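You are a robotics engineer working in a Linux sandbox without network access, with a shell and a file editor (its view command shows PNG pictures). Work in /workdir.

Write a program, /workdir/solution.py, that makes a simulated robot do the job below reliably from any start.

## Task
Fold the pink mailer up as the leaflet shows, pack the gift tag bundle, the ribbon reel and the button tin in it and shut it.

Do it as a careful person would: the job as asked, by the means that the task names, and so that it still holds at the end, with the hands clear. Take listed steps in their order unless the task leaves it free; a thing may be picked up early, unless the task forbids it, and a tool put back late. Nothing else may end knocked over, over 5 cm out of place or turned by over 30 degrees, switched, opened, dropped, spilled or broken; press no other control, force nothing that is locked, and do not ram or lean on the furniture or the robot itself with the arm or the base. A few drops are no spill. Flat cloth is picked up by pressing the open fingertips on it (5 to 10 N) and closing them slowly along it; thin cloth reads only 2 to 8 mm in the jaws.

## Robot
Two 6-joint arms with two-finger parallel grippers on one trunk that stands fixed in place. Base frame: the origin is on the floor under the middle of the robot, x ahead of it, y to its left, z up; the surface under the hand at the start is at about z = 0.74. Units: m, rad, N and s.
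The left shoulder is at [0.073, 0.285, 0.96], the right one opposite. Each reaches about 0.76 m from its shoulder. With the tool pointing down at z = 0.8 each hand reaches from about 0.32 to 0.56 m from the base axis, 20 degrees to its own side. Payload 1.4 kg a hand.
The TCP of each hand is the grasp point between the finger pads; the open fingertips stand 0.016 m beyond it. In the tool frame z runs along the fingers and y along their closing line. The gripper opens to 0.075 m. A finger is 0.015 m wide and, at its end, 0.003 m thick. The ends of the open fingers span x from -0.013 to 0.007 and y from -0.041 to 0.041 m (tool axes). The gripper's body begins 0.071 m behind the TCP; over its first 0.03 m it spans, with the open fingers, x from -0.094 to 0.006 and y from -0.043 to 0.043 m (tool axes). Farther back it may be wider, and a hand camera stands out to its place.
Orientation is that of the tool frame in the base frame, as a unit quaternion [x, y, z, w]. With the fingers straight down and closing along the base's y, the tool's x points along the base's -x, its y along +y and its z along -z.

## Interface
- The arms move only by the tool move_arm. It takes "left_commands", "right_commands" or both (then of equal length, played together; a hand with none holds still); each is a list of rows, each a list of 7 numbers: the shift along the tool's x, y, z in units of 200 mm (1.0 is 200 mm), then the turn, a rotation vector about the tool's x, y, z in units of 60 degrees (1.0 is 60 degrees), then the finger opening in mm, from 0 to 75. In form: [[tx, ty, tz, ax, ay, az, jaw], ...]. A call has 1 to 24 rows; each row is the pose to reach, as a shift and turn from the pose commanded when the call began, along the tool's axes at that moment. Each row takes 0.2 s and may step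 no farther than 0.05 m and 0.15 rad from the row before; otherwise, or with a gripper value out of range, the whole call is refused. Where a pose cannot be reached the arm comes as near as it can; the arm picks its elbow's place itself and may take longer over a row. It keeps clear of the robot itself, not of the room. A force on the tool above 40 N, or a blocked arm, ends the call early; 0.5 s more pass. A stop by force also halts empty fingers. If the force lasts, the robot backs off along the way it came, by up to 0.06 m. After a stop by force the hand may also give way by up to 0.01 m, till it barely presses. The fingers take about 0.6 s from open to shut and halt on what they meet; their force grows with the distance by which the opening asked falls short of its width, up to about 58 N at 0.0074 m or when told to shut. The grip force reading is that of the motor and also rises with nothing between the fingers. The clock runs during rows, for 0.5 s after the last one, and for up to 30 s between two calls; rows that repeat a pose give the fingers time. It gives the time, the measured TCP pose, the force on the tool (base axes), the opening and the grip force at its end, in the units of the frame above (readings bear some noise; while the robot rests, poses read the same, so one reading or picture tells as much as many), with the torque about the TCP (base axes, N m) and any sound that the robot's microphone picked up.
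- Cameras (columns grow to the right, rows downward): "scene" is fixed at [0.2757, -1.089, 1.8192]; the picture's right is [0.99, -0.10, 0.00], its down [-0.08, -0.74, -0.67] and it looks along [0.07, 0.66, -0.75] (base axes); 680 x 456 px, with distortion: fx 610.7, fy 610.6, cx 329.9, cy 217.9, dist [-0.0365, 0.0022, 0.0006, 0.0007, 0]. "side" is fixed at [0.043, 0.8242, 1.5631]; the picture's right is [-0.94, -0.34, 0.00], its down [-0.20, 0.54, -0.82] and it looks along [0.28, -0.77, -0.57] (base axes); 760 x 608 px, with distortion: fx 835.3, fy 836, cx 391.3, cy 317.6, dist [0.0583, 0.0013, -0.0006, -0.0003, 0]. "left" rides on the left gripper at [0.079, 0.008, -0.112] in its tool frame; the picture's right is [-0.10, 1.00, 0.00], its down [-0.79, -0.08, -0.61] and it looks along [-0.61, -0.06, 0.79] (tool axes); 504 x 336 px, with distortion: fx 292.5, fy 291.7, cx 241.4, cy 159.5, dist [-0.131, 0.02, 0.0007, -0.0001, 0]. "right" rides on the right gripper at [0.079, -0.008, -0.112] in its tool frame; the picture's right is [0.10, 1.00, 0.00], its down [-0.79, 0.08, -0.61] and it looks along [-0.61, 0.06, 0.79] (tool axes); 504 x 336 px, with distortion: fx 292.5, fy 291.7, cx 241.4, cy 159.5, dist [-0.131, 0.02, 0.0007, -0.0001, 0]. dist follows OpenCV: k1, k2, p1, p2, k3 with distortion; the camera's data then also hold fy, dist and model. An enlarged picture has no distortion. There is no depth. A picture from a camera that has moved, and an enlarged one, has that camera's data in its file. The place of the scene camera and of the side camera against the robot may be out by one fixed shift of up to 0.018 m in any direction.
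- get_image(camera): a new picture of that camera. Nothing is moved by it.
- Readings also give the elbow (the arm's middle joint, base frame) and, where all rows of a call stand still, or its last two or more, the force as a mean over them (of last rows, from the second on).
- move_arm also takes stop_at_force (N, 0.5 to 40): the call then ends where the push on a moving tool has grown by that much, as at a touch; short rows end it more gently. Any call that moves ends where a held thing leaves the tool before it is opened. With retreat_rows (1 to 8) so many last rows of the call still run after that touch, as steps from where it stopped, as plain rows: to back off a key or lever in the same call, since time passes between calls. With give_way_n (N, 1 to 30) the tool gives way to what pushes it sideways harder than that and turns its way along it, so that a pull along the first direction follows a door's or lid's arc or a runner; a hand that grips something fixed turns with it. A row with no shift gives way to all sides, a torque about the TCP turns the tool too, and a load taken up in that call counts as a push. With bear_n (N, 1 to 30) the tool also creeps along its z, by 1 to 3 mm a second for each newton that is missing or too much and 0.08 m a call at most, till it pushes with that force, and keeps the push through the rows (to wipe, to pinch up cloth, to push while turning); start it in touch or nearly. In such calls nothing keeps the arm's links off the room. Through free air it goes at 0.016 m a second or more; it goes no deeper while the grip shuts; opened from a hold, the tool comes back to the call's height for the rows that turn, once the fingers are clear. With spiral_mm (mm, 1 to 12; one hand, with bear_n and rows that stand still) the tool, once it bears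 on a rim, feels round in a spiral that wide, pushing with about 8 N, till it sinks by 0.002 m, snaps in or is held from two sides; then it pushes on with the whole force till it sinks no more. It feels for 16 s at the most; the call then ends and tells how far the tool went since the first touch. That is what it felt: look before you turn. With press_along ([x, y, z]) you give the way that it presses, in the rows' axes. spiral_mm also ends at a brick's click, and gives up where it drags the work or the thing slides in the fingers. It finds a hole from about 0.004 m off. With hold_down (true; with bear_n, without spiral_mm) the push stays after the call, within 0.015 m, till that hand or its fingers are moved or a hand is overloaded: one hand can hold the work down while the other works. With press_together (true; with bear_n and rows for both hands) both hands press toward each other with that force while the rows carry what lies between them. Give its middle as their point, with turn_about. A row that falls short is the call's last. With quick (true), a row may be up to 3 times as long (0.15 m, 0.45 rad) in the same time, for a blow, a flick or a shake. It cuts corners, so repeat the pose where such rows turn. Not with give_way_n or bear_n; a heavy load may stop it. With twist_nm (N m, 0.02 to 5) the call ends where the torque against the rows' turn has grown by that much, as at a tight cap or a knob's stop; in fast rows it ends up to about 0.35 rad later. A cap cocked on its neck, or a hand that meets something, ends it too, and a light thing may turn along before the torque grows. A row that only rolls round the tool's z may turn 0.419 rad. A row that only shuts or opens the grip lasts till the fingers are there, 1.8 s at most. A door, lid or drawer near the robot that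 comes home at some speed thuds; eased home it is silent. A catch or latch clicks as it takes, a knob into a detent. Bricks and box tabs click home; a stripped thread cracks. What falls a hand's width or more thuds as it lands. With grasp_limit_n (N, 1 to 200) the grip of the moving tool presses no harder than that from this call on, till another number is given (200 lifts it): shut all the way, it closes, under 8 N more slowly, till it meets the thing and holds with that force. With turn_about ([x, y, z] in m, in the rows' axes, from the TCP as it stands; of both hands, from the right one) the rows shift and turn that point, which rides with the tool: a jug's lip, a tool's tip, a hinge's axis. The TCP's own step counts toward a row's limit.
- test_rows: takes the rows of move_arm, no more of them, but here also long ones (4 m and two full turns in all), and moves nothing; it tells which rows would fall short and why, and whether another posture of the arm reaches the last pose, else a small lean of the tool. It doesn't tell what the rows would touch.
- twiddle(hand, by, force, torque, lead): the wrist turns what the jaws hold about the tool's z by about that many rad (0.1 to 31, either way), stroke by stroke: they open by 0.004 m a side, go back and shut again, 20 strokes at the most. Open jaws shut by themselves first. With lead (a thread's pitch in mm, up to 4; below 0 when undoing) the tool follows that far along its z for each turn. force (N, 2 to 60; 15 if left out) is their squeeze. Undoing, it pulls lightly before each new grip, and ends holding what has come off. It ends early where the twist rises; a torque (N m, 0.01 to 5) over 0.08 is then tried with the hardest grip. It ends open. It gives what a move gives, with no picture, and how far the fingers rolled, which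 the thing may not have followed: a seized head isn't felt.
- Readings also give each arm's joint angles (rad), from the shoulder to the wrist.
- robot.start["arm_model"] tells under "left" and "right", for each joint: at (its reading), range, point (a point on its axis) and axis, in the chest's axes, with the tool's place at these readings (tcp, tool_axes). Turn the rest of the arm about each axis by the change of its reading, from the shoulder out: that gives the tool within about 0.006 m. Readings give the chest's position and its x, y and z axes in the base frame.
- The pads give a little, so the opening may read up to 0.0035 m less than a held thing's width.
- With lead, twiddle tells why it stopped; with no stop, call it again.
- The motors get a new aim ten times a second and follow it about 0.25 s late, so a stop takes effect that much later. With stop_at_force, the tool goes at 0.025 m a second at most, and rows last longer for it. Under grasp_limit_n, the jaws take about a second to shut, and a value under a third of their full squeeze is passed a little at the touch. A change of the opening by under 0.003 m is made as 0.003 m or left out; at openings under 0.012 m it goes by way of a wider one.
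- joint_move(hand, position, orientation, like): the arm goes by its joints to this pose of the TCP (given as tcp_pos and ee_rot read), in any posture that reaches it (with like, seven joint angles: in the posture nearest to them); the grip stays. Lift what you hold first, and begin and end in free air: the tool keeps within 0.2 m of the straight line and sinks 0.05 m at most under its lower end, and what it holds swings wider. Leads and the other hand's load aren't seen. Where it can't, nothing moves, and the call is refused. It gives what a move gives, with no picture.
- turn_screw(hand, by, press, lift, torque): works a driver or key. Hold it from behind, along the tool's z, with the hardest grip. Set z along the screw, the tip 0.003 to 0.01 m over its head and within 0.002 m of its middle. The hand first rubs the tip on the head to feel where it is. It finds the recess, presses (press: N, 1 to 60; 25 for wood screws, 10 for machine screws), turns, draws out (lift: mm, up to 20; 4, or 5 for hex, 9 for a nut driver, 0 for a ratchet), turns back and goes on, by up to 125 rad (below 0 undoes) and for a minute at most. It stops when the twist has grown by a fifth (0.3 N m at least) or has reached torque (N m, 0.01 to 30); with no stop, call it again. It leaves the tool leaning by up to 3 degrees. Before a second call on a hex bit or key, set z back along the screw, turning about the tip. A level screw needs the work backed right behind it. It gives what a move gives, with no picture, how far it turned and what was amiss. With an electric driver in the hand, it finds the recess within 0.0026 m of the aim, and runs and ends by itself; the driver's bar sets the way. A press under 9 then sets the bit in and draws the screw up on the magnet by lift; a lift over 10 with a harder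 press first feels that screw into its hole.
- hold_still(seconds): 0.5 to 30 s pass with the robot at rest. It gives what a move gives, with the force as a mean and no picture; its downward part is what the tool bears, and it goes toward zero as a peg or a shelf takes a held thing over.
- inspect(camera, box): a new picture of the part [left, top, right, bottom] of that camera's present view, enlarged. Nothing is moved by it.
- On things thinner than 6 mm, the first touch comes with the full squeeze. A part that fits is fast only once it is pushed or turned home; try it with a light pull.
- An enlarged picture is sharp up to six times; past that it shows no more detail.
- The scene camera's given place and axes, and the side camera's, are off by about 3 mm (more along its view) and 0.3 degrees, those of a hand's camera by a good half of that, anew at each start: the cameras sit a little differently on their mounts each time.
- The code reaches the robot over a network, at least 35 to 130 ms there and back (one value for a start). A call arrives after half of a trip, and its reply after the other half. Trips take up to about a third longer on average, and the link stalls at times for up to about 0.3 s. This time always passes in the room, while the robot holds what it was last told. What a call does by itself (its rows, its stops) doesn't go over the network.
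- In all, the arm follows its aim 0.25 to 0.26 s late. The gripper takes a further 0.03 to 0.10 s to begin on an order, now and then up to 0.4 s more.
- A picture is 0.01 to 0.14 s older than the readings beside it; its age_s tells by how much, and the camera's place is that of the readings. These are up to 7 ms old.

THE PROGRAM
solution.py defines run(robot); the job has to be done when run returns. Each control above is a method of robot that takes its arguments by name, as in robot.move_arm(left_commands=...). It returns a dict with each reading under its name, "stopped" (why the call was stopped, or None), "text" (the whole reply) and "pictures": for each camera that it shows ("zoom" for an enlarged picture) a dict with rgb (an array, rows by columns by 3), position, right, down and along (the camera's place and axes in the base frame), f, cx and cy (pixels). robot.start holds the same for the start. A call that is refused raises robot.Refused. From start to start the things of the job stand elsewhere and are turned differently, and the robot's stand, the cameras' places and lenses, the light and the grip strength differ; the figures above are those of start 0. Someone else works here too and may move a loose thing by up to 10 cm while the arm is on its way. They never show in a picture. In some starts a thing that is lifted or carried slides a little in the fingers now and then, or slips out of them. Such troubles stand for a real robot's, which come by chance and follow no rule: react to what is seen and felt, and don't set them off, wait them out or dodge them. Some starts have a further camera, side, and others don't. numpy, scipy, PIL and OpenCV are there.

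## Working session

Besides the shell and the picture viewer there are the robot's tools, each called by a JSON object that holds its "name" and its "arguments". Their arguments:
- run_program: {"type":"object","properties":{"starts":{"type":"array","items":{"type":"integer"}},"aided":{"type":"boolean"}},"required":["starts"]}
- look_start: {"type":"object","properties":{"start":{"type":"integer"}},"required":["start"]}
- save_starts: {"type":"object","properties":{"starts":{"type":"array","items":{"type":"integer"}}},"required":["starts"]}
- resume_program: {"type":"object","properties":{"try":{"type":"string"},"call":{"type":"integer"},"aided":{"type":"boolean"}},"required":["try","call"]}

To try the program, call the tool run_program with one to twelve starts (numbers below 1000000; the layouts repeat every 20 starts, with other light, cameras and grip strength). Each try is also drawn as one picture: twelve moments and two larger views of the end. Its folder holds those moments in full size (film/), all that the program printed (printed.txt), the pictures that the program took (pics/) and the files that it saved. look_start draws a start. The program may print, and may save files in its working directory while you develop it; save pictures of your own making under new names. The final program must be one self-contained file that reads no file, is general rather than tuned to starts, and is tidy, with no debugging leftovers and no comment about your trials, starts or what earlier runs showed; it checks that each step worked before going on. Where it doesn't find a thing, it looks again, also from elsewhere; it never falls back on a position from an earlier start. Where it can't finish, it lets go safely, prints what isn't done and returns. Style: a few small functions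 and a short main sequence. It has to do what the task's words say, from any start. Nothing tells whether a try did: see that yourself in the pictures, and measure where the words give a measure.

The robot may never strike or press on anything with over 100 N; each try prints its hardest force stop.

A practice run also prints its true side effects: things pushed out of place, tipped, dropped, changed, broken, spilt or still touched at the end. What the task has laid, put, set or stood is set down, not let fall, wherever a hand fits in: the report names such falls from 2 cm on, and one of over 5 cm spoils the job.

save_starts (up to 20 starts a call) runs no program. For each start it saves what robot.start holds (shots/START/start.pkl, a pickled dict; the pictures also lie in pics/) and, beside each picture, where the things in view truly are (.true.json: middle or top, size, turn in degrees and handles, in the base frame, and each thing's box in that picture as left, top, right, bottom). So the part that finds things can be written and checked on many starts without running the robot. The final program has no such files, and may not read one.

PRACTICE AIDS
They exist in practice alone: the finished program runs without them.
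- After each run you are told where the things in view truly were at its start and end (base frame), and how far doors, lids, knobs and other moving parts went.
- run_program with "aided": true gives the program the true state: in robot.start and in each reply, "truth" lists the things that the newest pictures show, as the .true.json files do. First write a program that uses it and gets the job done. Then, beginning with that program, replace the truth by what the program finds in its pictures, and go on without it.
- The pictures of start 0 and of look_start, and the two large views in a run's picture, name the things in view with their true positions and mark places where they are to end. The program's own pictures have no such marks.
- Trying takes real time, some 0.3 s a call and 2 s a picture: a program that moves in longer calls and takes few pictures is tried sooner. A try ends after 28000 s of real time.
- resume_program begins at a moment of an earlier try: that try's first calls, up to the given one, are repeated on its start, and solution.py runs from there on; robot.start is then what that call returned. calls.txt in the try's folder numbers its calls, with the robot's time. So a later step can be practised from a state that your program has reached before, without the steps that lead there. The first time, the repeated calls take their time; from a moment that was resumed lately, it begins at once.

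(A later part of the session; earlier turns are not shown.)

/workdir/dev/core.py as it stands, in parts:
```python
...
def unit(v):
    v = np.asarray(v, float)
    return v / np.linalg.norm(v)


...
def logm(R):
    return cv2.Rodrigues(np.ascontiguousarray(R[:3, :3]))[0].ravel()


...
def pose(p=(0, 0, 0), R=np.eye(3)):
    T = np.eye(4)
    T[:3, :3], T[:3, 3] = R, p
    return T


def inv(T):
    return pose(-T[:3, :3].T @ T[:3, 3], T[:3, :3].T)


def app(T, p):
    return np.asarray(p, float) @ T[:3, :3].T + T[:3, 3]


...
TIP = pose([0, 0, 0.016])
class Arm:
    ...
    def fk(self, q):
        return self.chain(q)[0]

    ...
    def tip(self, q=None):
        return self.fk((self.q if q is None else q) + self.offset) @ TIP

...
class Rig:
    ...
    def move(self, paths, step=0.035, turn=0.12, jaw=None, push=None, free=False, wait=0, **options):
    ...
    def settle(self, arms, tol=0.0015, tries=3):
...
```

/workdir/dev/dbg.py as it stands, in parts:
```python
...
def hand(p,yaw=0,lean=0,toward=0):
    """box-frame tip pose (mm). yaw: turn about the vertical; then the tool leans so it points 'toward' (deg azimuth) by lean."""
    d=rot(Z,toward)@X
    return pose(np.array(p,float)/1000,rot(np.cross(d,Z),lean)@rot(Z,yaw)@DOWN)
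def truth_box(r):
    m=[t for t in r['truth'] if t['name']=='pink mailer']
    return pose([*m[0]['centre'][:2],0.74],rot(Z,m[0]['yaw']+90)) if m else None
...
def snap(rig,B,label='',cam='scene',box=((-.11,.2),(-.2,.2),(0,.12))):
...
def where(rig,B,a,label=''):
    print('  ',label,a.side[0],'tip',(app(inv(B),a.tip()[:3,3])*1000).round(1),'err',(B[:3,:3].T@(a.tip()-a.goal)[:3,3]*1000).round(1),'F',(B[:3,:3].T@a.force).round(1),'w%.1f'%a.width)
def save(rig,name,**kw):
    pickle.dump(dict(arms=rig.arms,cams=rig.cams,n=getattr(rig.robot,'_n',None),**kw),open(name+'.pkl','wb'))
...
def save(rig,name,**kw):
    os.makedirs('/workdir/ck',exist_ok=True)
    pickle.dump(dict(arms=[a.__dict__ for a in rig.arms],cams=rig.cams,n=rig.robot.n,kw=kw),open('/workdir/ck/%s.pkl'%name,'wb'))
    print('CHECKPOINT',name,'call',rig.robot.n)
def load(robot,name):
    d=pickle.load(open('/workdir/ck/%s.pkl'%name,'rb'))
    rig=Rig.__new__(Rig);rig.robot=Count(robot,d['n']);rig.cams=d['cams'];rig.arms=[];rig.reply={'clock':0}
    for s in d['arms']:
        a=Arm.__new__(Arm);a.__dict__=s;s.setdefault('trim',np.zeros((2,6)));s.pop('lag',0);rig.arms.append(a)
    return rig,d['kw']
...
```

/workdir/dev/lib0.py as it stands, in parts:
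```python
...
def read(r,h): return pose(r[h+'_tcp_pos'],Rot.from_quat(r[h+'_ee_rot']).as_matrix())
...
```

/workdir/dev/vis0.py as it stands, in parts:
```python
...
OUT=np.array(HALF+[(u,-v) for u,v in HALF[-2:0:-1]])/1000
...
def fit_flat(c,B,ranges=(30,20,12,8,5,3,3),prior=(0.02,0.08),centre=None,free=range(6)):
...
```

```bash
cd /workdir; cat dev/core.py; cat dev/vis0.py; cat dev/dbg.py; cat dev/e4.py; cat dev/mk.sh
```

```text
import numpy as np
import cv2
import pickle, time

np.set_printoptions(suppress=True, linewidth=170, precision=2)
X, Y, Z = np.eye(3)
SIDES = ('left', 'right')


def unit(v):
    v = np.asarray(v, float)
    return v / np.linalg.norm(v)


def expm(v):
    return cv2.Rodrigues(np.asarray(v, float))[0]


def logm(R):
    return cv2.Rodrigues(np.ascontiguousarray(R[:3, :3]))[0].ravel()


def rot(axis, deg):
    return expm(unit(axis) * np.radians(deg))


def pose(p=(0, 0, 0), R=np.eye(3)):
    T = np.eye(4)
    T[:3, :3], T[:3, 3] = R, p
    return T


def inv(T):
    return pose(-T[:3, :3].T @ T[:3, 3], T[:3, :3].T)


def app(T, p):
    return np.asarray(p, float) @ T[:3, :3].T + T[:3, 3]


def about(point, R):
    return pose(point - R @ point, R)


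def nudge(x, centre=np.zeros(3)):
    return pose(x[:3]) @ about(centre, expm(x[3:6]))


def blend(A, B, s):
    return pose(A[:3, 3] + s * (B[:3, 3] - A[:3, 3]), A[:3, :3] @ expm(s * logm(inv(A) @ B)))


def gap(A, B):
    return np.linalg.norm(B[:3, 3] - A[:3, 3]), np.linalg.norm(logm(inv(A) @ B))


def divide(A, targets, step, turn):
    out = []
    for B in targets:
        d, a = gap(A, B)
        n = max(1, int(np.ceil(max(d / step, a / turn) - 1e-6)))
        out += [blend(A, B, (i + 1) / n) for i in range(n)]
        A = B
    return out


def quat_matrix(q):
    q = unit(q)
    return expm(unit(q[:3]) * 2 * np.arccos(np.clip(q[3], -1, 1)))


class Failed(Exception):
    pass


JOINTS = [0, 1, 3, 4, 5, 6]
STIFF = np.array([80., 80, 80, 10, 10, 10])
TIP = pose([0, 0, 0.016])


class Arm:
    def __init__(self, start, side):
        m = start['arm_model'][side]
        chest = np.array(start['chest position'])
        self.side, self.sign = side, 1 if side == 'left' else -1
        self.zero = np.array(m['at'])[JOINTS]
        self.range = np.array(m['range'])[JOINTS]
        self.points = np.array(m['point'])[JOINTS] + chest
        self.axes = np.array([unit(m['axis'][j]) for j in JOINTS])
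        self.home = pose(np.array(m['tcp']) + chest, expm(logm(np.array(m['tool_axes']).T)))
        self.offset = np.zeros(6)
        self.mount = np.eye(4)
        self.trim = np.zeros((2, 6))
        self.jaw = 1000 * start[side + '_finger_gap']
        self.update(start)
        self.cmd, self.qc = self.read.copy(), self.q.copy()
        self.goal = self.tip()

    def update(self, reply):
        s = self.side
        self.read = pose(reply[s + '_tcp_pos'], quat_matrix(reply[s + '_ee_rot']))
        self.q = np.array(reply[s + '_joint angles'])[JOINTS]
        self.q = (self.q + self.ik(self.read, self.q, limits=False)[0]) / 2
        self.force = np.array(reply[s + '_contact_force'])
        self.width = 1000 * reply[s + '_finger_gap']

    def chain(self, q):
        T, P, A = np.eye(4), [], []
        for p, a, d in zip(self.points, self.axes, q - self.zero):
            P.append(app(T, p))
            A.append(T[:3, :3] @ a)
            T = T @ about(p, expm(a * d))
        return T @ self.home, np.array(P), np.array(A)

    def fk(self, q):
        return self.chain(q)[0]

    def ik(self, T, q, limits=True, tool=np.eye(4), offset=0):
        """Joint angles for a pose; at a joint's end the place is kept and the turn gives."""
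        w = np.array([1, 1, 1, .03, .03, .03])
        lo, hi = self.range[:, 0] + 0.08, self.range[:, 1] - 0.08
        for _ in range(50):
            C, P, A = self.chain(q + offset)
            C = C @ tool
            e = np.r_[T[:3, 3] - C[:3, 3], logm(T[:3, :3] @ C[:3, :3].T)] * w
            J = np.vstack([np.cross(A, C[:3, 3] - P).T, A.T]) * w[:, None]
            d = np.linalg.solve(J.T @ J + 5e-6 * np.eye(6), J.T @ e)
            if limits:
                J[:, ((q <= lo) & (d < 0)) | ((q >= hi) & (d > 0))] = 0
                d = np.linalg.solve(J.T @ J + 5e-6 * np.eye(6), J.T @ e)
            if np.abs(d).max() < 2e-4:
                break
            q = q + d * min(1, 0.3 / np.abs(d).max())
            if limits:
                q = np.clip(q, lo, hi)
        return q, (np.linalg.norm(e[:3]), np.linalg.norm(e[3:]) / w[3])

    def tip(self, q=None):
        return self.fk((self.q if q is None else q) + self.offset) @ TIP

    def solve(self, T, q=None):
        return self.ik(T, self.q if q is None else q, tool=TIP, offset=self.offset)

    def lag(self, q):
        """How far each joint trails its command, going down and going up; friction grows with the weight borne."""
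        T, P, A = self.chain(q)
        places = [(P[1] + P[2]) / 2, (P[2] + P[3]) / 2, (P[3] + P[4]) / 2, app(T, [-.044, 0, -.11])]
        moments = [[np.cross(A[j], p - P[j])[2] * w for p, w in zip(places, (14.4, 9.6, 4.6, 9.3))][j - 1:] for j in (1, 2)]
        width = np.array([0.38, 0.43 + 0.125 * abs(sum(moments[0])), 0.4 + 0.125 * abs(sum(moments[1])), 1.45, 1.2, 1.05])
        return np.radians(np.array([-width, width]) + [0, -0.12, -0.14, 0, 0, 0]) + self.trim

    def plan(self, path, push):
        """Joint commands that carry the fingertip along path despite the joints' friction."""
        out, q, at = [], self.q, self.q.copy()
        for T, F in zip(path, push):
            q, e = self.solve(T, q)
            if e[0] > 0.004 or e[1] > 0.6:
                raise Failed('%s hand cannot reach %s' % (self.side, T[:3, 3]) + ' %s %s' % (np.degrees(q), e))
            s = np.clip((q - at) / np.radians(0.35), -1, 1)
            load = np.zeros(6)
            if F is not None:
                _, P, A = self.chain(q)
                load = np.cross(A, T[:3, 3] - P) @ F / STIFF
            lag = self.lag(q)
            at = np.where(np.abs(s) == 1, q, at)
            out.append(q + lag.mean(0) + s * (lag[1] - lag[0]) / 2 + load)
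        self.want, self.way = q, s
        return out


class Rig:
    def __init__(self, robot):
        self.robot = robot
        self.arms = [Arm(robot.start, s) for s in SIDES]
        self.reply = robot.start

    def play(self, commands, jaws=None, **options):
        """Sends joint commands {arm: [q, ...]} of equal length as rows."""
        arms = list(commands)
        n = len(commands[arms[0]])
        rows, last = [], {a: a.cmd for a in arms}
        for i in range(n):
            T = {a: a.fk(commands[a][i]) for a in arms}
            k = max(int(max(np.divide(gap(last[a], T[a]), (0.049, 0.147)))) + 1 for a in arms)
            rows += [{a: (blend(last[a], T[a], (j + 1) / k), jaws[a][i] if jaws and a in jaws else a.jaw) for a in arms} for j in range(k)]
            last = T
        for i in range(0, len(rows), 24):
            part = rows[i:i + 24]
            call = {a.side + '_commands': [[*map(float, (inv(a.cmd) @ r[a][0])[:3, 3] / 0.2), *map(float, logm(inv(a.cmd) @ r[a][0]) / np.radians(60)),
                                            float(np.clip(r[a][1], 0, 75))] for r in part] for a in arms}
            self.reply = self.robot.move_arm(**call, **options)
            for a in self.arms:
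                a.update(self.reply)
            for a in arms:
                a.cmd, a.jaw = part[-1][a]
                a.qc = commands[a][-1]
            short = [(k, v) for k, v in self.reply.items() if 'out of reach' in k]
            if self.reply['stopped'] or short:
                print('STOP', self.reply['stopped'], short)
                for a in arms:
                    if self.reply['stopped'] or any(k.startswith(a.side) for k, v in short):
                        a.cmd, a.qc = a.read.copy(), a.q.copy()
                return False
        return True

    def move(self, paths, step=0.035, turn=0.12, jaw=None, push=None, free=False, wait=0, **options):
        dense = {a: divide(a.goal, p if isinstance(p, list) else [p], step, turn) for a, p in paths.items()}
        n = max(len(p) for p in dense.values())
        for a, p in dense.items():
            if len(p) < n:
                p = [a.goal] + p
                t = np.linspace(0, len(p) - 1, n + 1)[1:]
                dense[a] = [blend(p[min(int(s), len(p) - 2)], p[min(int(s), len(p) - 2) + 1], s - min(int(s), len(p) - 2)) for s in t]
        for a, j in (jaw or {}).items():
            a.jaw = j
        before = {a: a.q for a in dense}
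        commands = {}
        for a, p in dense.items():
            F = (push or {}).get(a)
            commands[a] = a.plan(p, [F(T) if callable(F) else F for T in p])
            commands[a] += commands[a][-1:] * wait
            a.goal = p[-1]
        ok = self.play(commands, **options)
        if ok and free:
            for a in dense:
                for j in np.flatnonzero((np.abs(a.way) == 1) & ((a.q - before[a]) * a.way > np.radians(0.3))):
                    k = int(a.way[j] > 0)
                    a.trim[k, j] += 0.15 * np.clip(a.qc[j] - a.q[j] - a.lag(a.q)[k, j], -0.01, 0.01)
        return ok

    def settle(self, arms, tol=0.0015, tries=3):
        for _ in range(tries):
            off = [a for a in arms if gap(a.tip(), a.goal)[0] > tol]
            if not off:
                return
            commands = {}
            for a in off:
                T, P, A = a.chain(a.q + a.offset)
                p = a.tip()[:3, 3]
                J = np.cross(A, p - P).T
                held, lag = a.qc - a.q, a.lag(a.q)
                e = a.solve(a.goal)[0] - a.q
                w = np.where(np.abs(e) > np.radians(0.2), 1, 0.05) * np.array([1, .6, .6, 1.5, 2, 0])
                e = w * np.linalg.solve(J @ (J * w).T + 1e-5 * np.eye(3), a.goal[:3, 3] - p).dot(J)
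                s = np.sign(e) * (np.abs(e) > np.radians(0.08))
                lead = np.where(s > 0, np.maximum(lag[1], held), np.minimum(lag[0], held))
                aim = np.where(s != 0, a.q + 0.75 * e + lead, a.q + 0.7 * held)
                commands[a] = [aim - 0.25 * s * np.abs(lead - held), aim]
            self.play(commands)


def project(cam, P):
    V = (np.asarray(P, float) - cam['position']) @ np.array([cam['right'], cam['down'], cam['along']]).T
    x, y = V[..., 0] / V[..., 2], V[..., 1] / V[..., 2]
    if 'dist' in cam:
        k1, k2, p1, p2, k3 = cam['dist']
        r = x * x + y * y
        g = 1 + k1 * r + k2 * r * r + k3 * r ** 3
        x, y = x * g + 2 * p1 * x * y + p2 * (r + 2 * x * x), y * g + p1 * (r + 2 * y * y) + 2 * p2 * x * y
    return np.stack([cam['f'] * x + cam['cx'], cam.get('fy', cam['f']) * y + cam['cy']], -1)


DOWN = np.diag([-1., 1, -1])
small = nudge
HALF=[(-94.2,0),(-95.6,5.3),(-99.4,9.1),(-104.7,10.5),(-104.7,91),(-102.2,91),(-100.5,112.7),(-86,138),(-57.3,138),(-54.3,134.3),(-53.2,134.3),(-53.2,146.3),(-49,146.3),(-46,204.7),(-9,204.7),(9,204.7),(46,204.7),(49,146.3),(53.2,146.3),(53.2,134.3),(54.3,134.3),(57.3,138),(86,138),(100.5,112.7),(102.2,91),(104.7,91),(104.7,83),(108.7,83),(111,94.3),(119,105),(133.8,116.5),(150,125.8),(183.5,125.8),(198,83),(205,83),(205,78),(230,78),(241,75),(249,67),(252,56),(252,0)]
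OUT=np.array(HALF+[(u,-v) for u,v in HALF[-2:0:-1]])/1000
def samples(poly,step=0.004,minlen=0.006):
    P=[];N=[]
    for a,b in zip(poly,np.roll(poly,-1,0)):
        L=np.linalg.norm(b-a)
        if L<minlen: continue
        n=max(1,int(L/step));d=(b-a)/L
        for s in (np.arange(n)+.5)/n: P.append(a+(b-a)*s);N.append([-d[1],d[0]])
    return np.array(P),np.array(N)
SL=np.array([(-11,85),(11,85),(11,89.3),(-11,89.3)])/1000
_s=[samples(OUT),samples(SL),samples(SL[::-1]*[1,-1])]
FP=np.vstack([np.c_[p,np.full(len(p),.003)] for p,n in _s]);FN=np.vstack([np.c_[n,np.zeros(len(n))] for p,n in _s])
def pinkness(rgb):
    f=cv2.GaussianBlur(rgb.astype(np.float32),(0,0),0.8)
    return (f[...,0]-f[...,1])/(f[...,0]+f[...,1]+40)
def redness(rgb):
    f=cv2.GaussianBlur(rgb.astype(np.float32),(0,0),0.7)
    return f[...,0]-f[...,1]
def small(x,c=np.zeros(3)):
    R=cv2.Rodrigues(np.asarray(x[3:6],float))[0];return pose(x[:3]+c-R@c,R)
def match(img,u,n,rng,thr):
    s=np.arange(-rng-2,rng+2.01,0.5)
    X=(u[:,None]+n[:,None]*s[None,:,None]).astype(np.float32)
    pr=cv2.remap(img,X[...,0],X[...,1],cv2.INTER_LINEAR,borderValue=np.nan)
    g=np.nan_to_num(pr[:,:-6]-pr[:,6:]);s=s[3:-3]
    k=np.argmax(g*(1-0.4*(s/rng)**2),1);k=np.clip(k,1,len(s)-2);i=np.arange(len(u))
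    a,b,c=g[i,k-1],g[i,k],g[i,k+1]
    d=s[k]+0.5*np.clip(0.5*(a-c)/np.minimum(a-2*b+c,-1e-6),-1,1)
    return d,b>thr
def fit_flat(c,B,ranges=(30,20,12,8,5,3,3),prior=(0.02,0.08),centre=None,free=range(6)):
    img=redness(c['rgb']);thr=0.3*np.percentile(img,97);x=np.zeros(6);free=list(free)
    centre=B[:3,3] if centre is None else centre
    sig=np.repeat(prior,3)
    H,W=img.shape
    for rng in ranges:
        f=lambda x,P=FP:project(c,app(small(x,centre)@B,P))
        u=f(x);t=f(x,FP+0.001*np.cross([0,0,1],FN))-u;n=np.c_[t[:,1],-t[:,0]];n/=np.linalg.norm(n,axis=1)[:,None]
        n*=np.sign(((f(x,FP+0.001*FN)-u)*n).sum(1))[:,None]
        X=(app(small(x,centre)@B,FP)-c['position']);dep=X@c['along']
        d,ok=match(img,u,n,rng,thr);ok&=(dep>0.62*np.linalg.norm(X,axis=1))
        q=u+n*d[:,None]
        for _ in range(4):
            u=f(x);r=((q-u)*n).sum(1);J=np.array([((f(x+1e-5*e)-u)*n).sum(1)/1e-5 for e in np.eye(6)[free]]).T
            sc=max(rng/4,0.7);w=ok/(1+(r/sc)**2)**2/sc**2/4
            x[free]+=np.linalg.solve(J.T@(J*w[:,None])+np.diag(sig[free]**-2),J.T@(w*r)-x[free]/sig[free]**2)
    good=ok&(np.abs(r)<1.5)
    return small(x,centre)@B,good,r
from scipy.optimize import least_squares
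def hand(p,yaw=0,lean=0,toward=0):
    """box-frame tip pose (mm). yaw: turn about the vertical; then the tool leans so it points 'toward' (deg azimuth) by lean."""
    d=rot(Z,toward)@X
    return pose(np.array(p,float)/1000,rot(np.cross(d,Z),lean)@rot(Z,yaw)@DOWN)
def truth_box(r):
    m=[t for t in r['truth'] if t['name']=='pink mailer']
    return pose([*m[0]['centre'][:2],0.74],rot(Z,m[0]['yaw']+90)) if m else None
def short(n): return ''.join(w[0].upper() if w in('left','right') else w[:2] for w in n.split()[2:] if w not in('wall',))
def angles(r): return {short(t['name']):t['now'] for t in r['truth'] if 'now' in t and 'mailer' in t['name']}
def snap(rig,B,label='',cam='scene',box=((-.11,.2),(-.2,.2),(0,.12))):
    if cam in SIDES: r=rig.robot.get_image(camera=cam)
    else:
        c=rig.cams[cam]
        u=project(c,app(B,[[a,b,z] for a in box[0] for b in box[1] for z in box[2]]));H,W=c['shape']
        r=rig.robot.inspect(camera=cam,box=[int(max(0,u[:,0].min())),int(max(0,u[:,1].min())),int(min(W,u[:,0].max())),int(min(H,u[:,1].max()))])
    s=''
    if 'truth' in r:
        m=[t for t in r['truth'] if t['name']=='pink mailer']
        if m: s='box %s yaw %.0f tilt %s '%((app(inv(B),m[0]['centre'])*1000).round(0),m[0]['yaw']+90-np.degrees(logm(B)[2]),m[0]['tilt'])
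        s+=' '.join('%s=%.0f'%kv for kv in sorted(angles(r).items()) if abs(kv[1])>0.6)
    print('[%s] t=%.0f'%(label,rig.reply['clock']),s)
    return r
def where(rig,B,a,label=''):
    print('  ',label,a.side[0],'tip',(app(inv(B),a.tip()[:3,3])*1000).round(1),'err',(B[:3,:3].T@(a.tip()-a.goal)[:3,3]*1000).round(1),'F',(B[:3,:3].T@a.force).round(1),'w%.1f'%a.width)
def save(rig,name,**kw):
    pickle.dump(dict(arms=rig.arms,cams=rig.cams,n=getattr(rig.robot,'_n',None),**kw),open(name+'.pkl','wb'))
import os,copy
class Count:
    def __init__(s,robot,n=0): s.r=robot;s.n=n;s.start=robot.start;s.Refused=robot.Refused
    def __getattr__(s,k):
        f=getattr(s.r,k)
        def g(**kw):
            s.n+=1;return f(**kw)
        return g
def save(rig,name,**kw):
    os.makedirs('/workdir/ck',exist_ok=True)
    pickle.dump(dict(arms=[a.__dict__ for a in rig.arms],cams=rig.cams,n=rig.robot.n,kw=kw),open('/workdir/ck/%s.pkl'%name,'wb'))
    print('CHECKPOINT',name,'call',rig.robot.n)
def load(robot,name):
    d=pickle.load(open('/workdir/ck/%s.pkl'%name,'rb'))
    rig=Rig.__new__(Rig);rig.robot=Count(robot,d['n']);rig.cams=d['cams'];rig.arms=[];rig.reply={'clock':0}
    for s in d['arms']:
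        a=Arm.__new__(Arm);a.__dict__=s;s.setdefault('trim',np.zeros((2,6)));s.pop('lag',0);rig.arms.append(a)
    return rig,d['kw']
def begin(robot):
    rig=Rig(Count(robot));B=truth_box(robot.start)
    rig.cams={k:{**{a:b for a,b in v.items() if a!='rgb'},'shape':v['rgb'].shape[:2]} for k,v in robot.start['pictures'].items()}
    D={a:[] for a in rig.arms}
    for p,yaw,lean in(([-20,110,110],-20,0),([-20,130,60],0,40),([0,110,70],-80,10)):
        rig.move({a:B@hand(np.array(p)*[1,a.sign,1],yaw*a.sign,lean,-90*a.sign) for a in rig.arms},free=True)
        for a in rig.arms:
            c=rig.robot.get_image(camera=a.side)['pictures'][a.side]
            B2,good,r=fit_flat(c,B,centre=a.read[:3,3]);D[a].append((a.q,B@inv(B2)@a.read))
    for a in rig.arms:
        s=least_squares(lambda x:np.concatenate([np.r_[(T-a.fk(q+x))[:3,3]*1e3,logm(inv(T)@a.fk(q+x))*100] for q,T in D[a]]+[x*10]),np.zeros(6))
        a.offset=s.x;print(np.degrees(s.x),s.fun.std());a.goal=a.tip()
    return rig,B
def run(robot):
    rig,kw=load(robot,'cal1');B=kw['B'];L,R=rig.arms
    HL=lambda z:B@hand([-65,0,z],-50,20,-90)
    w=20
    FR=lambda v,z:B@hand([-72,v,z],0,25,90)@pose([0,w/2000,0])
    rig.move({L:HL(20),R:FR(-150,20)},jaw={L:0,R:w},free=True)
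    where(rig,B,L);where(rig,B,R);rig.settle([L,R]);where(rig,B,L);where(rig,B,R)
    rig.move({L:HL(2),R:FR(-150,-1)},step=0.008);where(rig,B,L);where(rig,B,R)
    rig.move({L:HL(2)},push={L:-8*Z});where(rig,B,L)
    save(rig,'down1',B=B)
    bx=dict(cam='right')
    rig.move({R:FR(-138,-1)},step=0.003,push={R:B[:3,:3]@[0,3,-1]});where(rig,B,R)
    snap(rig,B,'edge',**bx)
    for ang in(8,20,35,50,65,80):
        r=47;c,s=np.cos(np.radians(ang)),np.sin(np.radians(ang))
        rig.move({R:FR(-90-r*c,1+r*s)},step=0.004,push={R:B[:3,:3]@[0,4*c,-4*s]});where(rig,B,R)
        snap(rig,B,ang,**bx)
    rig.move({R:FR(-150,60)})
    snap(rig,B,'rel',**bx)
#!/bin/bash
cat "$@" > /workdir/solution.py
```

```bash
cd /workdir; ls start0/pics shots/1 shots/1/pics runs/012_start1 runs/012_start1/pics v | head -120; cat runs/012_start1/printed.txt | tail -40
```

```text
runs/012_start1:
calls.txt
film
film.png
pics
printed.txt
solution.py

runs/012_start1/pics:
012_right.json
012_right.png
021_right.json
021_right.png
024_right.json
024_right.png
026_right.json
026_right.png
028_right.json
028_right.png
030_right.json
030_right.png
033_right.json
033_right.png
035_right.json
035_right.png
037_right.json
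037_right.png

shots/1:
pics
start.pkl

shots/1/pics:
000_left.json
000_left.png
000_left.true.json
000_right.json
000_right.png
000_right.true.json
000_scene.json
000_scene.png
000_scene.true.json
000_side.json
000_side.png
000_side.true.json

start0/pics:
000_left.json
000_left.png
000_right.json
000_right.png
000_scene.json
000_scene.png
000_side.json
000_side.png

v:
a.png
b.png
rect.png
    l tip [-69.5   0.1  16.3] err [-4.5  0.1 -3.7] F [ 5.3 -2.9 -1.2] w0.0
    r tip [ -72.6 -142.9   23. ] err [-0.6 -2.  -1.2] F [ 4.7  2.6 -3.2] w19.8
    l tip [-65.    0.8  19.6] err [ 0.   0.8 -0.4] F [-1.1  0.2 -4. ] w0.0
    r tip [ -73.1 -142.3   24.4] err [-1.1 -1.3  0.2] F [ 4.   1.9 -5. ] w19.8
    l tip [-66.6  -1.    3.9] err [-1.6 -1.   1.9] F [ 0.8 -0.6  4.7] w0.0
    r tip [ -72.8 -140.5    5.4] err [-0.8  0.4  2.1] F [ 0.  -1.5  8.7] w19.6
    l tip [-65.9   1.    2.7] err [-0.9  1.   0.7] F [-7.1  2.7 12. ] w0.0
CHECKPOINT down1 call 15
    r tip [ -72.9 -137.7    5.2] err [-0.9 -8.7  2. ] F [ -3.6 -13.6  13.1] w20.2
[edge] t=17 box [0. 0. 1.] yaw -0 tilt 0 
    r tip [ -70.8 -125.5    9.9] err [ 1.2  2.  -1.9] F [ 0.6 -1.8 -4.6] w20.0
[8] t=18 box [0. 0. 1.] yaw -0 tilt 0 Rfrea=2
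    r tip [ -66.  -117.7   22. ] err [6.  7.4 0.7] F [ 0.7 -0.9 -5.1] w19.8
[20] t=20 box [0. 0. 1.] yaw -0 tilt 0 Rfrea=1
    r tip [ -69.9 -113.5   32.2] err [ 2.1  5.9 -0. ] F [-0.1 -2.1 -5.5] w19.8
[35] t=21 box [0. 0. 1.] yaw -0 tilt 0 Rfrea=1
    r tip [ -72.9 -108.4   37.1] err [-0.9  2.8 -4.1] F [ 0.3 -0.4 -4.9] w19.8
[50] t=23 box [0. 0. 1.] yaw -0 tilt 0 Rfrea=1
    r tip [ -76.7 -102.8   42.1] err [-4.7 -2.  -5.7] F [ 0.6 -1.6 -4.4] w19.8
[65] t=24 box [0. 0. 1.] yaw -0 tilt 0 Rfrea=1
    r tip [-78.  -97.   42.8] err [-6.  -7.9 -8.7] F [-3.4 -3.6  0.3] w19.8
[80] t=26 box [0. 0. 1.] yaw -0 tilt 0 Rfrea=1
[rel] t=27 box [0. 0. 1.] yaw -0 tilt 0 Rfrea=1
```

View /workdir/start0/pics/000_scene.png

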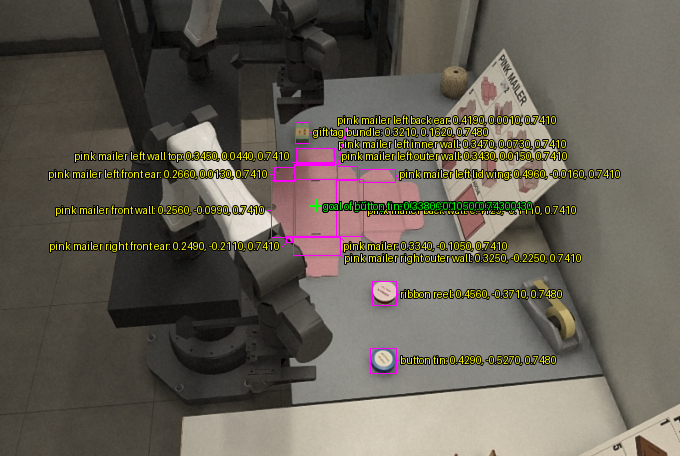

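```bash
cd /workdir; cat > dev/e7.py <<'EOF'
def seen(rig,B,a,label=''):
    r=snap(rig,B,label,cam=a.side);c=r['pictures'][a.side]
    C=a.fk(a.q+a.offset)@inv(a.read)
    B2,good,res=fit_flat(c,inv(C)@B,centre=a.read[:3,3],ranges=(12,8,5,3,3))
    print('    seen tip',(app(inv(B2),(a.read@TIP)[:3,3])*1000).round(1),'model',(app(inv(B),a.tip()[:3,3])*1000).round(1),good.sum())
    return r
def run(robot):
    rig,kw=load(robot,'cal1');B=kw['B'];L,R=rig.arms
    HL=lambda z:B@hand([-30,0,z],-50,20,-90)
    w=20
    FR=lambda v,z:B@hand([-79,v,z],0,20,90)@pose([0,w/2000,0])
    rig.move({L:HL(20),R:FR(-146,20)},jaw={L:0,R:w},free=True)
    rig.settle([L,R]);seen(rig,B,R)
    rig.move({L:HL(2),R:FR(-146,0)},step=0.008);where(rig,B,L);where(rig,B,R)
    rig.move({L:HL(2)},push={L:-8*Z});where(rig,B,L)
    seen(rig,B,R)
    bx=dict(cam='right')
    rig.move({R:FR(-137,0)},step=0.003,push={R:B[:3,:3]@[0,4,0]});where(rig,B,R)
    seen(rig,B,R,'edge')
    for ang in(8,20,35,50,65,80):
        r=47;c,s=np.cos(np.radians(ang)),np.sin(np.radians(ang))
        rig.move({R:FR(-90-r*c,0+r*s)},step=0.004,push={R:B[:3,:3]@[0,4*c,-4*s]});where(rig,B,R)
        snap(rig,B,ang,**bx)
    rig.move({R:FR(-150,60)})
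    snap(rig,B,'rel',**bx)
EOF
dev/mk.sh dev/core.py dev/vis0.py dev/dbg.py dev/e7.py
```

```text
(no output)
```

{"name": "resume_program", "arguments": {"try": "009_start1", "call": 9, "aided": true}}

```text
start 1: the program ran to its end; ended at 27 s after 24 calls; force stops 0; side effects: mailer is still touched; picture: runs/013_start1/film.png
truly, at the start (base frame, m): pink mailer middle [0.405, -0.036, 0.741], turned -103.0 degrees; gift tag bundle middle [0.417, 0.226, 0.748], turned -166.0 degrees; pink mailer inside top [0.409, -0.037, 0.743], turned -103.0 degrees; ribbon reel middle [0.456, -0.34, 0.748], turned -132.0 degrees; button tin middle [0.591, -0.317, 0.748], turned 127.0 degrees; pink mailer front wall middle [0.329, -0.019, 0.741], turned to 0.0 degrees (shut 90.0, open 0.0); pink mailer right inner wall middle [0.366, -0.211, 0.741], turned to 0.0 degrees (shut 90.0, open 0.0); pink mailer left front ear middle [0.354, 0.09, 0.741], turned to -0.0 degrees (shut 90.0, open 0.0); pink mailer right wall top middle [0.372, -0.183, 0.741], turned to -0.0 degrees (shut 90.0, open 0.0); pink mailer right outer wall middle [0.379, -0.154, 0.741], turned to -0.0 degrees (shut 90.0, open 0.0); pink mailer right front ear middle [0.306, -0.129, 0.741], turned to -0.0 degrees (shut 90.0, open 0.0); pink mailer left outer wall middle [0.431, 0.081, 0.741], turned to -0.0 degrees (shut 90.0, open 0.0); pink mailer right back ear middle [0.455, -0.163, 0.741], turned to 0.0 degrees (shut 90.0, open 0.0); pink mailer left wall top middle [0.437, 0.11, 0.741], turned to -0.0 degrees (shut 90.0, open 0.0); pink mailer left inner wall middle [0.444, 0.138, 0.741], turned to -0.0 degrees (shut 90.0, open 0.0); pink mailer right lid wing middle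 [0.534, -0.169, 0.741], turned to 0.0 degrees (shut 90.0, open 0.0)
truly, at the end (base frame, m): pink mailer middle [0.405, -0.036, 0.741], turned -103.0 degrees; gift tag bundle middle [0.417, 0.226, 0.748], turned -166.0 degrees; pink mailer inside top [0.409, -0.037, 0.743], turned -103.0 degrees; ribbon reel middle [0.456, -0.34, 0.748], turned -132.0 degrees; button tin middle [0.591, -0.317, 0.748], turned 127.0 degrees; pink mailer front wall middle [0.329, -0.019, 0.741], turned to 0.0 degrees (shut 90.0, open 0.0); pink mailer right front ear middle [0.306, -0.129, 0.742], turned to 0.0 degrees (shut 90.0, open 0.0); pink mailer right wall top middle [0.372, -0.182, 0.742], turned to -0.0 degrees (shut 90.0, open 0.0); pink mailer right outer wall middle [0.379, -0.153, 0.741], turned to 0.0 degrees (shut 90.0, open 0.0); pink mailer right inner wall middle [0.366, -0.211, 0.742], turned to -0.0 degrees (shut 90.0, open 0.0); pink mailer back wall middle [0.481, -0.053, 0.741], turned to -0.0 degrees (shut 90.0, open 0.0); pink mailer left front ear middle [0.355, 0.09, 0.742], turned to 0.0 degrees (shut 90.0, open 0.0); pink mailer left outer wall middle [0.431, 0.081, 0.742], turned to 0.0 degrees (shut 90.0, open 0.0); pink mailer left wall top middle [0.438, 0.11, 0.742], turned to -0.0 degrees (shut 90.0, open 0.0); pink mailer left back ear middle [0.504, 0.057, 0.742], turned to 0.0 degrees (shut 90.0, open 0.0); pink mailer right back ear middle [0.455, -0.162, 0.742], turned to 0.0 degrees (shut 90.0, open 0.0)
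truly, parts that move: pink mailer front wall turns from 90 (shut) to 0 (open) degrees: 0 at the start, 0 to 0 on the way, 0 at the end; pink mailer right inner wall turns from 90 (shut) to 0 (open) degrees: 0 at the start, 0 to 0 on the way, -0 at the end; pink mailer left front ear turns from 90 (shut) to 0 (open) degrees: -0 at the start, -0 to -0 on the way, 0 at the end; pink mailer right wall top turns from 90 (shut) to 0 (open) degrees: -0 at the start, -0 to -0 on the way, -0 at the end; pink mailer right outer wall turns from 90 (shut) to 0 (open) degrees: -0 at the start, -0 to -0 on the way, 0 at the end; pink mailer right front ear turns from 90 (shut) to 0 (open) degrees: -0 at the start, -0 to 11.6 on the way, 0 at the end; pink mailer left outer wall turns from 90 (shut) to 0 (open) degrees: -0 at the start, -0 to -0 on the way, 0 at the end; pink mailer right back ear turns from 90 (shut) to 0 (open) degrees: 0 at the start, 0 to 0 on the way, 0 at the end
[] t=14 box [0. 0. 1.] yaw -0 tilt 0 
    seen tip [ -78.8 -136.2   24.8] model [ -77.5 -135.3   24.6] 195
    l tip [-29.   -0.1   4.2] err [ 1.  -0.1  2.2] F [0.3 0.1 4.5] w0.0
    r tip [ -79.6 -136.8    4.8] err [-0.6 -0.2  1.3] F [ 1.6 -1.   8. ] w19.8
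    l tip [-29.4   0.9   2.9] err [0.6 0.9 0.9] F [ 1.6 -0.7 10. ] w0.0
[] t=16 box [0. 0. 1.] yaw -0 tilt 0 
    seen tip [ -81.3 -137.5    8. ] model [ -79.9 -137.     4.6] 143
    r tip [ -74.3 -124.7    5.6] err [4.7 2.9 2.2] F [-3.3 -7.2  4.7] w20.0
[edge] t=18 box [0. 0. 1.] yaw -0 tilt 0 
    seen tip [ -75.3 -127.7    8.6] model [ -74.3 -124.7    5.6] 159
    r tip [ -73.8 -124.2    9.4] err [ 5.2  3.  -0.6] F [ 0.6 -3.1 -5.1] w20.0
[8] t=19 box [0. 0. 1.] yaw -0 tilt 0 Rfrea=2
    r tip [ -74.1 -123.1   17.9] err [ 4.9  1.7 -1.6] F [ 1.2 -4.1 -4.3] w20.0
[20] t=20 box [0. 0. 1.] yaw -0 tilt 0 Rfrea=12
    r tip [ -73.  -112.8   30.8] err [6.  6.3 0.4] F [ 0.8 -1.2 -5.4] w19.8
[35] t=21 box [0. 0. 1.] yaw -0 tilt 0 
    r tip [ -78.7 -106.9   36.3] err [ 0.3  3.9 -3.1] F [ 0.3 -0.5 -4.2] w19.8
[50] t=23 box [0. 0. 1.] yaw -0 tilt 0 
    r tip [ -82.7 -100.4   40.4] err [-3.7  0.  -5.6] F [ 0.8 -0.2 -4.4] w19.8
[65] t=24 box [0. 0. 1.] yaw -0 tilt 0 
    r tip [-83.1 -93.9  43.1] err [-4.1 -5.2 -6.6] F [-4.1 -4.3  1.5] w19.8
[80] t=26 box [0. 0. 1.] yaw -0 tilt 0 
[rel] t=27 box [0. 0. 1.] yaw -0 tilt 0
```

```bash
cd /workdir; cat dev/mont.py; ls runs/013_start1/pics/*.png; python3 dev/mont.py v/a.png 3 1 $(ls runs/013_start1/pics/*.png | head -6)
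```

```text
import sys,cv2,numpy as np
def mont(files,out,cols,scale=1.0,labels=None):
    ims=[cv2.imread(f) if isinstance(f,str) else f for f in files]
    h=max(i.shape[0] for i in ims);w=max(i.shape[1] for i in ims)
    rows=(len(ims)+cols-1)//cols
    M=np.zeros((rows*h,cols*w,3),np.uint8)
    for k,i in enumerate(ims):
        i=i.copy()
        if labels: cv2.putText(i,str(labels[k]),(5,20),0,0.7,(0,255,255),2)
        M[k//cols*h:k//cols*h+i.shape[0],k%cols*w:k%cols*w+i.shape[1]]=i
    M=cv2.resize(M,None,fx=scale,fy=scale,interpolation=cv2.INTER_AREA)
    cv2.imwrite(out,M)
if __name__=='__main__':
    mont(sys.argv[4:],sys.argv[1],int(sys.argv[2]),float(sys.argv[3]),[f.split('/')[-1][:-4] for f in sys.argv[4:]])
runs/013_start1/pics/012_right.png
runs/013_start1/pics/018_right.png
runs/013_start1/pics/021_right.png
runs/013_start1/pics/023_right.png
runs/013_start1/pics/026_right.png
runs/013_start1/pics/028_right.png
runs/013_start1/pics/030_right.png
runs/013_start1/pics/032_right.png
runs/013_start1/pics/035_right.png
runs/013_start1/pics/037_right.png
runs/013_start1/pics/039_right.png
```

View /workdir/v/a.png

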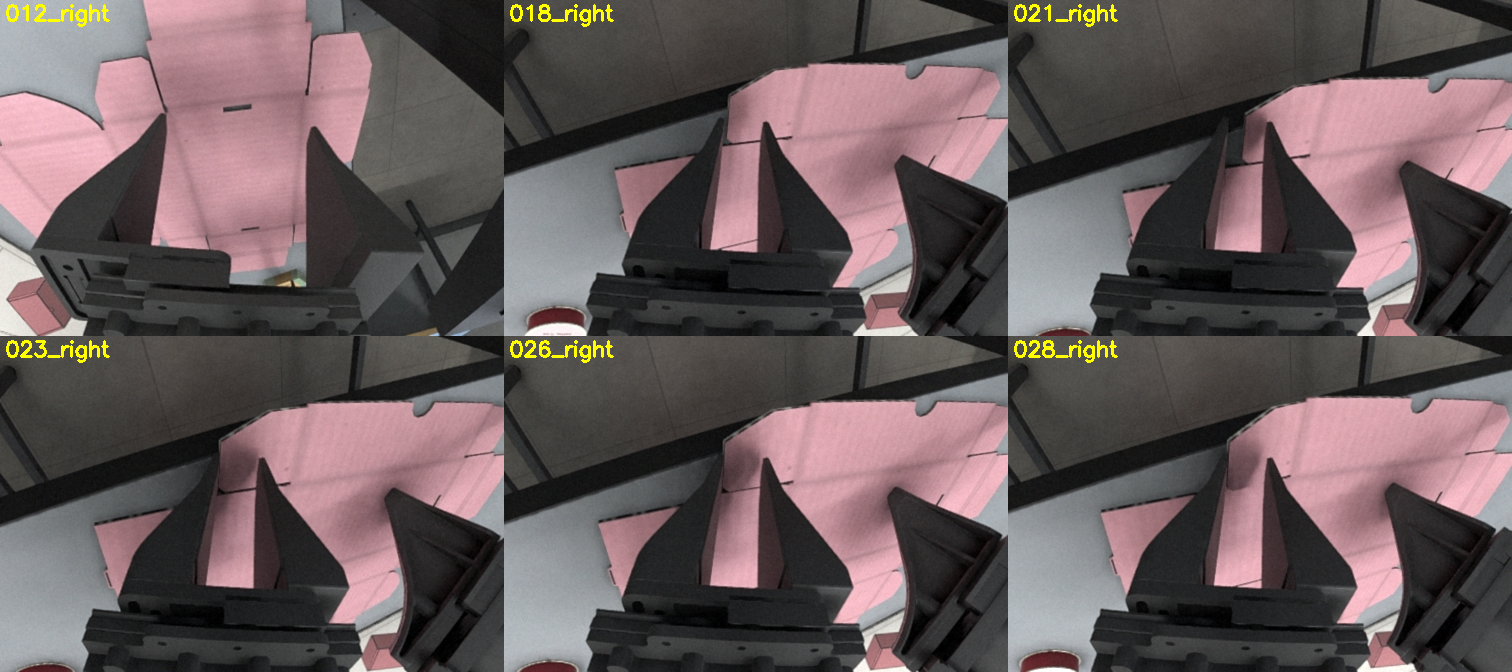

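```bash
cd /workdir; cat >> dev/dbg.py <<'EOF'
def seen(rig,B,a,label=''):
    r=snap(rig,B,label,cam=a.side);c=r['pictures'][a.side]
    C=a.fk(a.q+a.offset)@inv(a.read)
    B2,good,res=fit_flat(c,inv(C)@B,centre=a.read[:3,3],ranges=(12,8,5,3,3))
    print('    seen tip',(app(inv(B2),(a.read@TIP)[:3,3])*1000).round(1),'model',(app(inv(B),a.tip()[:3,3])*1000).round(1),good.sum())
    return r
def cs(d): return np.cos(np.radians(d)),np.sin(np.radians(d))
EOF
cat > dev/e7.py <<'EOF'
def run(robot):
    rig,kw=load(robot,'cal1');B=kw['B'];L,R=rig.arms
    HL=lambda z:B@hand([-30,0,z],-50,20,-90)
    w=20
    FR=lambda v,z:B@hand([-76,v,z],0,10,90)@pose([0,w/2000,0])
    rig.move({L:HL(20),R:FR(-146,20)},jaw={L:0,R:w},free=True)
    rig.settle([L,R])
    rig.move({L:HL(2),R:FR(-146,0)},step=0.008)
    rig.move({L:HL(2)},push={L:-12*Z});where(rig,B,L)
    save(rig,'down2',B=B)
    bx=dict(cam='right')
    def rep(l):
        where(rig,B,R,l);print('      cmd-tip',(B[:3,:3].T@(R.tip(R.qc)-R.tip())[:3,3]*1000).round(1),'dq',np.degrees(R.qc-R.q).round(1))
    N=7
    rig.move({R:FR(-137,0)},step=0.003,push={R:B[:3,:3]@[0,N,0]});rep('edge')
    arc=lambda a:FR(-90-47*cs(a)[0],47*cs(a)[1])
    def push(T):
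        p=app(inv(B),(T@pose([0,-w/2000,0]))[:3,3]);return N*B[:3,:3]@unit([0,-.09-p[1],-p[2]])
    for a0,a1 in((0,30),(30,60),(60,85)):
        rig.move({R:[arc(a) for a in np.arange(a0+5,a1+1,5)]},push={R:push});rep(a1)
        snap(rig,B,a1,**bx)
    rig.move({R:FR(-150,60)})
    snap(rig,B,'rel',**bx)
    rig.robot.hold_still(seconds=10)
    snap(rig,B,'rel',**bx)
EOF
dev/mk.sh dev/core.py dev/vis0.py dev/dbg.py dev/e7.py
```

```text
(no output)
```

{"name": "resume_program", "arguments": {"try": "009_start1", "call": 9, "aided": true}}

```text
start 1: the program ran to its end; ended at 33 s after 16 calls; force stops 0; side effects: mailer is still touched; picture: runs/014_start1/film.png
truly, at the start (base frame, m): pink mailer middle [0.405, -0.036, 0.741], turned -103.0 degrees; gift tag bundle middle [0.417, 0.226, 0.748], turned -166.0 degrees; pink mailer inside top [0.409, -0.037, 0.743], turned -103.0 degrees; ribbon reel middle [0.456, -0.34, 0.748], turned -132.0 degrees; button tin middle [0.591, -0.317, 0.748], turned 127.0 degrees; pink mailer front wall middle [0.329, -0.019, 0.741], turned to 0.0 degrees (shut 90.0, open 0.0); pink mailer right inner wall middle [0.366, -0.211, 0.741], turned to 0.0 degrees (shut 90.0, open 0.0); pink mailer left front ear middle [0.354, 0.09, 0.741], turned to -0.0 degrees (shut 90.0, open 0.0); pink mailer right wall top middle [0.372, -0.183, 0.741], turned to -0.0 degrees (shut 90.0, open 0.0); pink mailer right outer wall middle [0.379, -0.154, 0.741], turned to -0.0 degrees (shut 90.0, open 0.0); pink mailer right front ear middle [0.306, -0.129, 0.741], turned to -0.0 degrees (shut 90.0, open 0.0); pink mailer left outer wall middle [0.431, 0.081, 0.741], turned to -0.0 degrees (shut 90.0, open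 0.0); pink mailer right back ear middle [0.455, -0.163, 0.741], turned to 0.0 degrees (shut 90.0, open 0.0); pink mailer left wall top middle [0.437, 0.11, 0.741], turned to -0.0 degrees (shut 90.0, open 0.0); pink mailer left inner wall middle [0.444, 0.138, 0.741], turned to -0.0 degrees (shut 90.0, open 0.0); pink mailer right lid wing middle [0.534, -0.169, 0.741], turned to 0.0 degrees (shut 90.0, open 0.0)
truly, at the end (base frame, m): pink mailer middle [0.405, -0.036, 0.741], turned -103.0 degrees; gift tag bundle middle [0.417, 0.226, 0.748], turned -166.0 degrees; pink mailer inside top [0.409, -0.037, 0.743], turned -103.0 degrees; ribbon reel middle [0.456, -0.34, 0.748], turned -132.0 degrees; button tin middle [0.591, -0.317, 0.748], turned 127.0 degrees; pink mailer front wall middle [0.329, -0.019, 0.741], turned to 0.0 degrees (shut 90.0, open 0.0); pink mailer right front ear middle [0.306, -0.128, 0.745], turned to 9.7 degrees (shut 90.0, open 0.0); pink mailer right wall top middle [0.372, -0.182, 0.742], turned to -0.0 degrees (shut 90.0, open 0.0); pink mailer right outer wall middle [0.379, -0.153, 0.741], turned to 0.0 degrees (shut 90.0, open 0.0); pink mailer right inner wall middle [0.366, -0.211, 0.742], turned to -0.0 degrees (shut 90.0, open 0.0); pink mailer back wall middle [0.481, -0.053, 0.742], turned to -0.0 degrees (shut 90.0, open 0.0); pink mailer left front ear middle [0.355, 0.09, 0.742], turned to 0.0 degrees (shut 90.0, open 0.0); pink mailer left outer wall middle [0.431, 0.081, 0.742], turned to 0.0 degrees (shut 90.0, open 0.0); pink mailer left wall top middle [0.438, 0.11, 0.742], turned to -0.0 degrees (shut 90.0, open 0.0); pink mailer left back ear middle [0.504, 0.057, 0.742], turned to 0.0 degrees (shut 90.0, open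 0.0); pink mailer right back ear middle [0.455, -0.162, 0.742], turned to 0.0 degrees (shut 90.0, open 0.0)
truly, parts that move: pink mailer front wall turns from 90 (shut) to 0 (open) degrees: 0 at the start, 0 to 0 on the way, 0 at the end; pink mailer right inner wall turns from 90 (shut) to 0 (open) degrees: 0 at the start, 0 to 0 on the way, -0 at the end; pink mailer left front ear turns from 90 (shut) to 0 (open) degrees: -0 at the start, -0 to -0 on the way, 0 at the end; pink mailer right wall top turns from 90 (shut) to 0 (open) degrees: -0 at the start, -0 to -0 on the way, -0 at the end; pink mailer right outer wall turns from 90 (shut) to 0 (open) degrees: -0 at the start, -0 to -0 on the way, 0 at the end; pink mailer right front ear turns from 90 (shut) to 0 (open) degrees: -0 at the start, -0 to 32.5 on the way, 9.7 at the end; pink mailer left outer wall turns from 90 (shut) to 0 (open) degrees: -0 at the start, -0 to -0 on the way, 0 at the end; pink mailer right back ear turns from 90 (shut) to 0 (open) degrees: 0 at the start, 0 to 0 on the way, 0 at the end
    l tip [-29.4   1.6   2. ] err [ 0.6  1.6 -0. ] F [ 1.8  0.  13.1] w0.0
CHECKPOINT down2 call 14
   edge r tip [ -73.1 -121.5    4.4] err [2.9 5.7 2.7] F [ -4.6 -10.8   3.9] w20.4
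      cmd-tip [13.5 37.7  8.3] dq [ 1.5  0.8 -2.3 -4.5 -4.1  2.7]
   30 r tip [ -72.9 -119.1   21.7] err [ 3.1  1.7 -3.5] F [ 1.2 -6.1 -4.5] w20.2
      cmd-tip [11.9 32.6 19.4] dq [ 1.4 -1.7 -2.2 -1.8 -3.2  2.3]
[30] t=18 box [0. 0. 1.] yaw -0 tilt 0 Rfrea=18
   60 r tip [ -74.3 -113.8   32.1] err [  1.7 -10.1 -10.4] F [ 1.8 -6.1 -3.3] w20.0
      cmd-tip [ 3.  23.5 13.4] dq [ 1.4 -1.3 -1.4 -0.7 -2.4  2.1]
[60] t=20 box [0. 0. 1.] yaw -0 tilt 0 Rfrea=32
   85 r tip [-83.2 -93.2  37.7] err [ -7.2  -8.9 -10.9] F [-3.5 -4.8  1.5] w19.8
      cmd-tip [ 0.6 -2.  -3.4] dq [ 0.3  1.3 -1.2  1.4  1.2  1. ]
[85] t=22 box [0. 0. 1.] yaw -0 tilt 0 Rfrea=10
[rel] t=23 box [0. 0. 1.] yaw -0 tilt 0 Rfrea=10
[rel] t=23 box [0. 0. 1.] yaw -0 tilt 0 Rfrea=10
```

```bash
cd /workdir
cat > dev/b1.py <<'EOF'
exec(open('dev/core.py').read());exec(open('dev/vis0.py').read());exec(open('dev/dbg.py').read())
import json,glob
for s in range(20):
    T={}
    for f in glob.glob('shots/%d/pics/*.true.json'%s):
        d=json.load(open(f)); d=d if isinstance(d,list) else d.get('things',d)
        for t in d: T[t['name']]=t
    B=truth_box({'truth':list(T.values())});P=app(B,np.c_[OUT,0*OUT[:,0]])
    print(s,'box',(B[:2,3]*1000).round(),'psi %.0f'%np.degrees(logm(B)[2]),'xmin %.0f xmax %.0f'%(1000*P[:,0].min(),1000*P[:,0].max()),' '.join('%s(%.0f,%.0f)'%(n.split()[0],1000*t['centre'][0],1000*t['centre'][1]) for n,t in sorted(T.items()) if 'mailer' not in n and 'centre' in t))
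EOF
python3 dev/b1.py
```

```text
0 box [ 334. -105.] psi -4 xmin 223 xmax 589 button(429,-527) cage(383,-793) gift(321,162) ribbon(456,-371)
1 box [405. -36.] psi -13 xmin 282 xmax 663 button(591,-317) gift(417,226) ribbon(456,-340)
2 box [323. -71.] psi 2 xmin 215 xmax 577 button(340,-343) gift(275,243) ribbon(437,-261)
3 box [390. 101.] psi 1 xmin 284 xmax 643 button(357,-256) gift(385,432) ribbon(351,-343)
4 box [ 348. -109.] psi -4 xmin 237 xmax 603 button(452,-490) gift(567,125) ribbon(420,-372)
5 box [ 342. -164.] psi 33 xmin 192 xmax 587 button(550,-472) gift(496,128) ribbon(336,-568)
6 box [ 325. -115.] psi 13 xmin 202 xmax 583 button(423,-360) gift(388,77) ribbon(343,-409)
7 box [ 439. -230.] psi -9 xmin 321 xmax 697 button(465,-520) gift(649,13) ribbon(337,-422)
8 box [397. -25.] psi 10 xmin 278 xmax 655 button(410,-328) cage(433,-643) cage(553,-643) gift(633,280) ribbon(592,-249) slotted(523,-643)
9 box [492.  74.] psi -44 xmin 317 xmax 718 button(509,-257) gift(577,423) ribbon(420,-248)
10 box [298. -41.] psi -8 xmin 182 xmax 555 button(461,-326) gift(481,214) ribbon(518,-230)
11 box [339. -37.] psi 8 xmin 223 xmax 596 button(308,-310) gift(522,272) ribbon(521,-421)
12 box [432.  24.] psi 23 xmin 295 xmax 687 button(396,-285) gift(373,300) ribbon(617,-293)
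13 box [382.   0.] psi -28 xmin 240 xmax 633 button(462,-257) gift(508,306) ribbon(377,-276)
14 box [ 426. -118.] psi 10 xmin 307 xmax 684 button(360,-365) gift(508,200) ribbon(472,-445)
15 box [335. 102.] psi 10 xmin 216 xmax 593 button(476,-279) cage(383,-643) cage(443,-643) gift(433,305) ribbon(457,-144)
16 box [388. -94.] psi -1 xmin 282 xmax 641 button(571,-375) gift(528,182) ribbon(420,-431)
17 box [398.  20.] psi -16 xmin 270 xmax 656 button(663,-326) gift(631,214) ribbon(407,-301)
18 box [274.  33.] psi 16 xmin 146 xmax 532 button(258,-353) gift(354,294) ribbon(241,-234)
19 box [366.  72.] psi 1 xmin 260 xmax 619 button(565,-272) gift(468,291) ribbon(290,-251)
```

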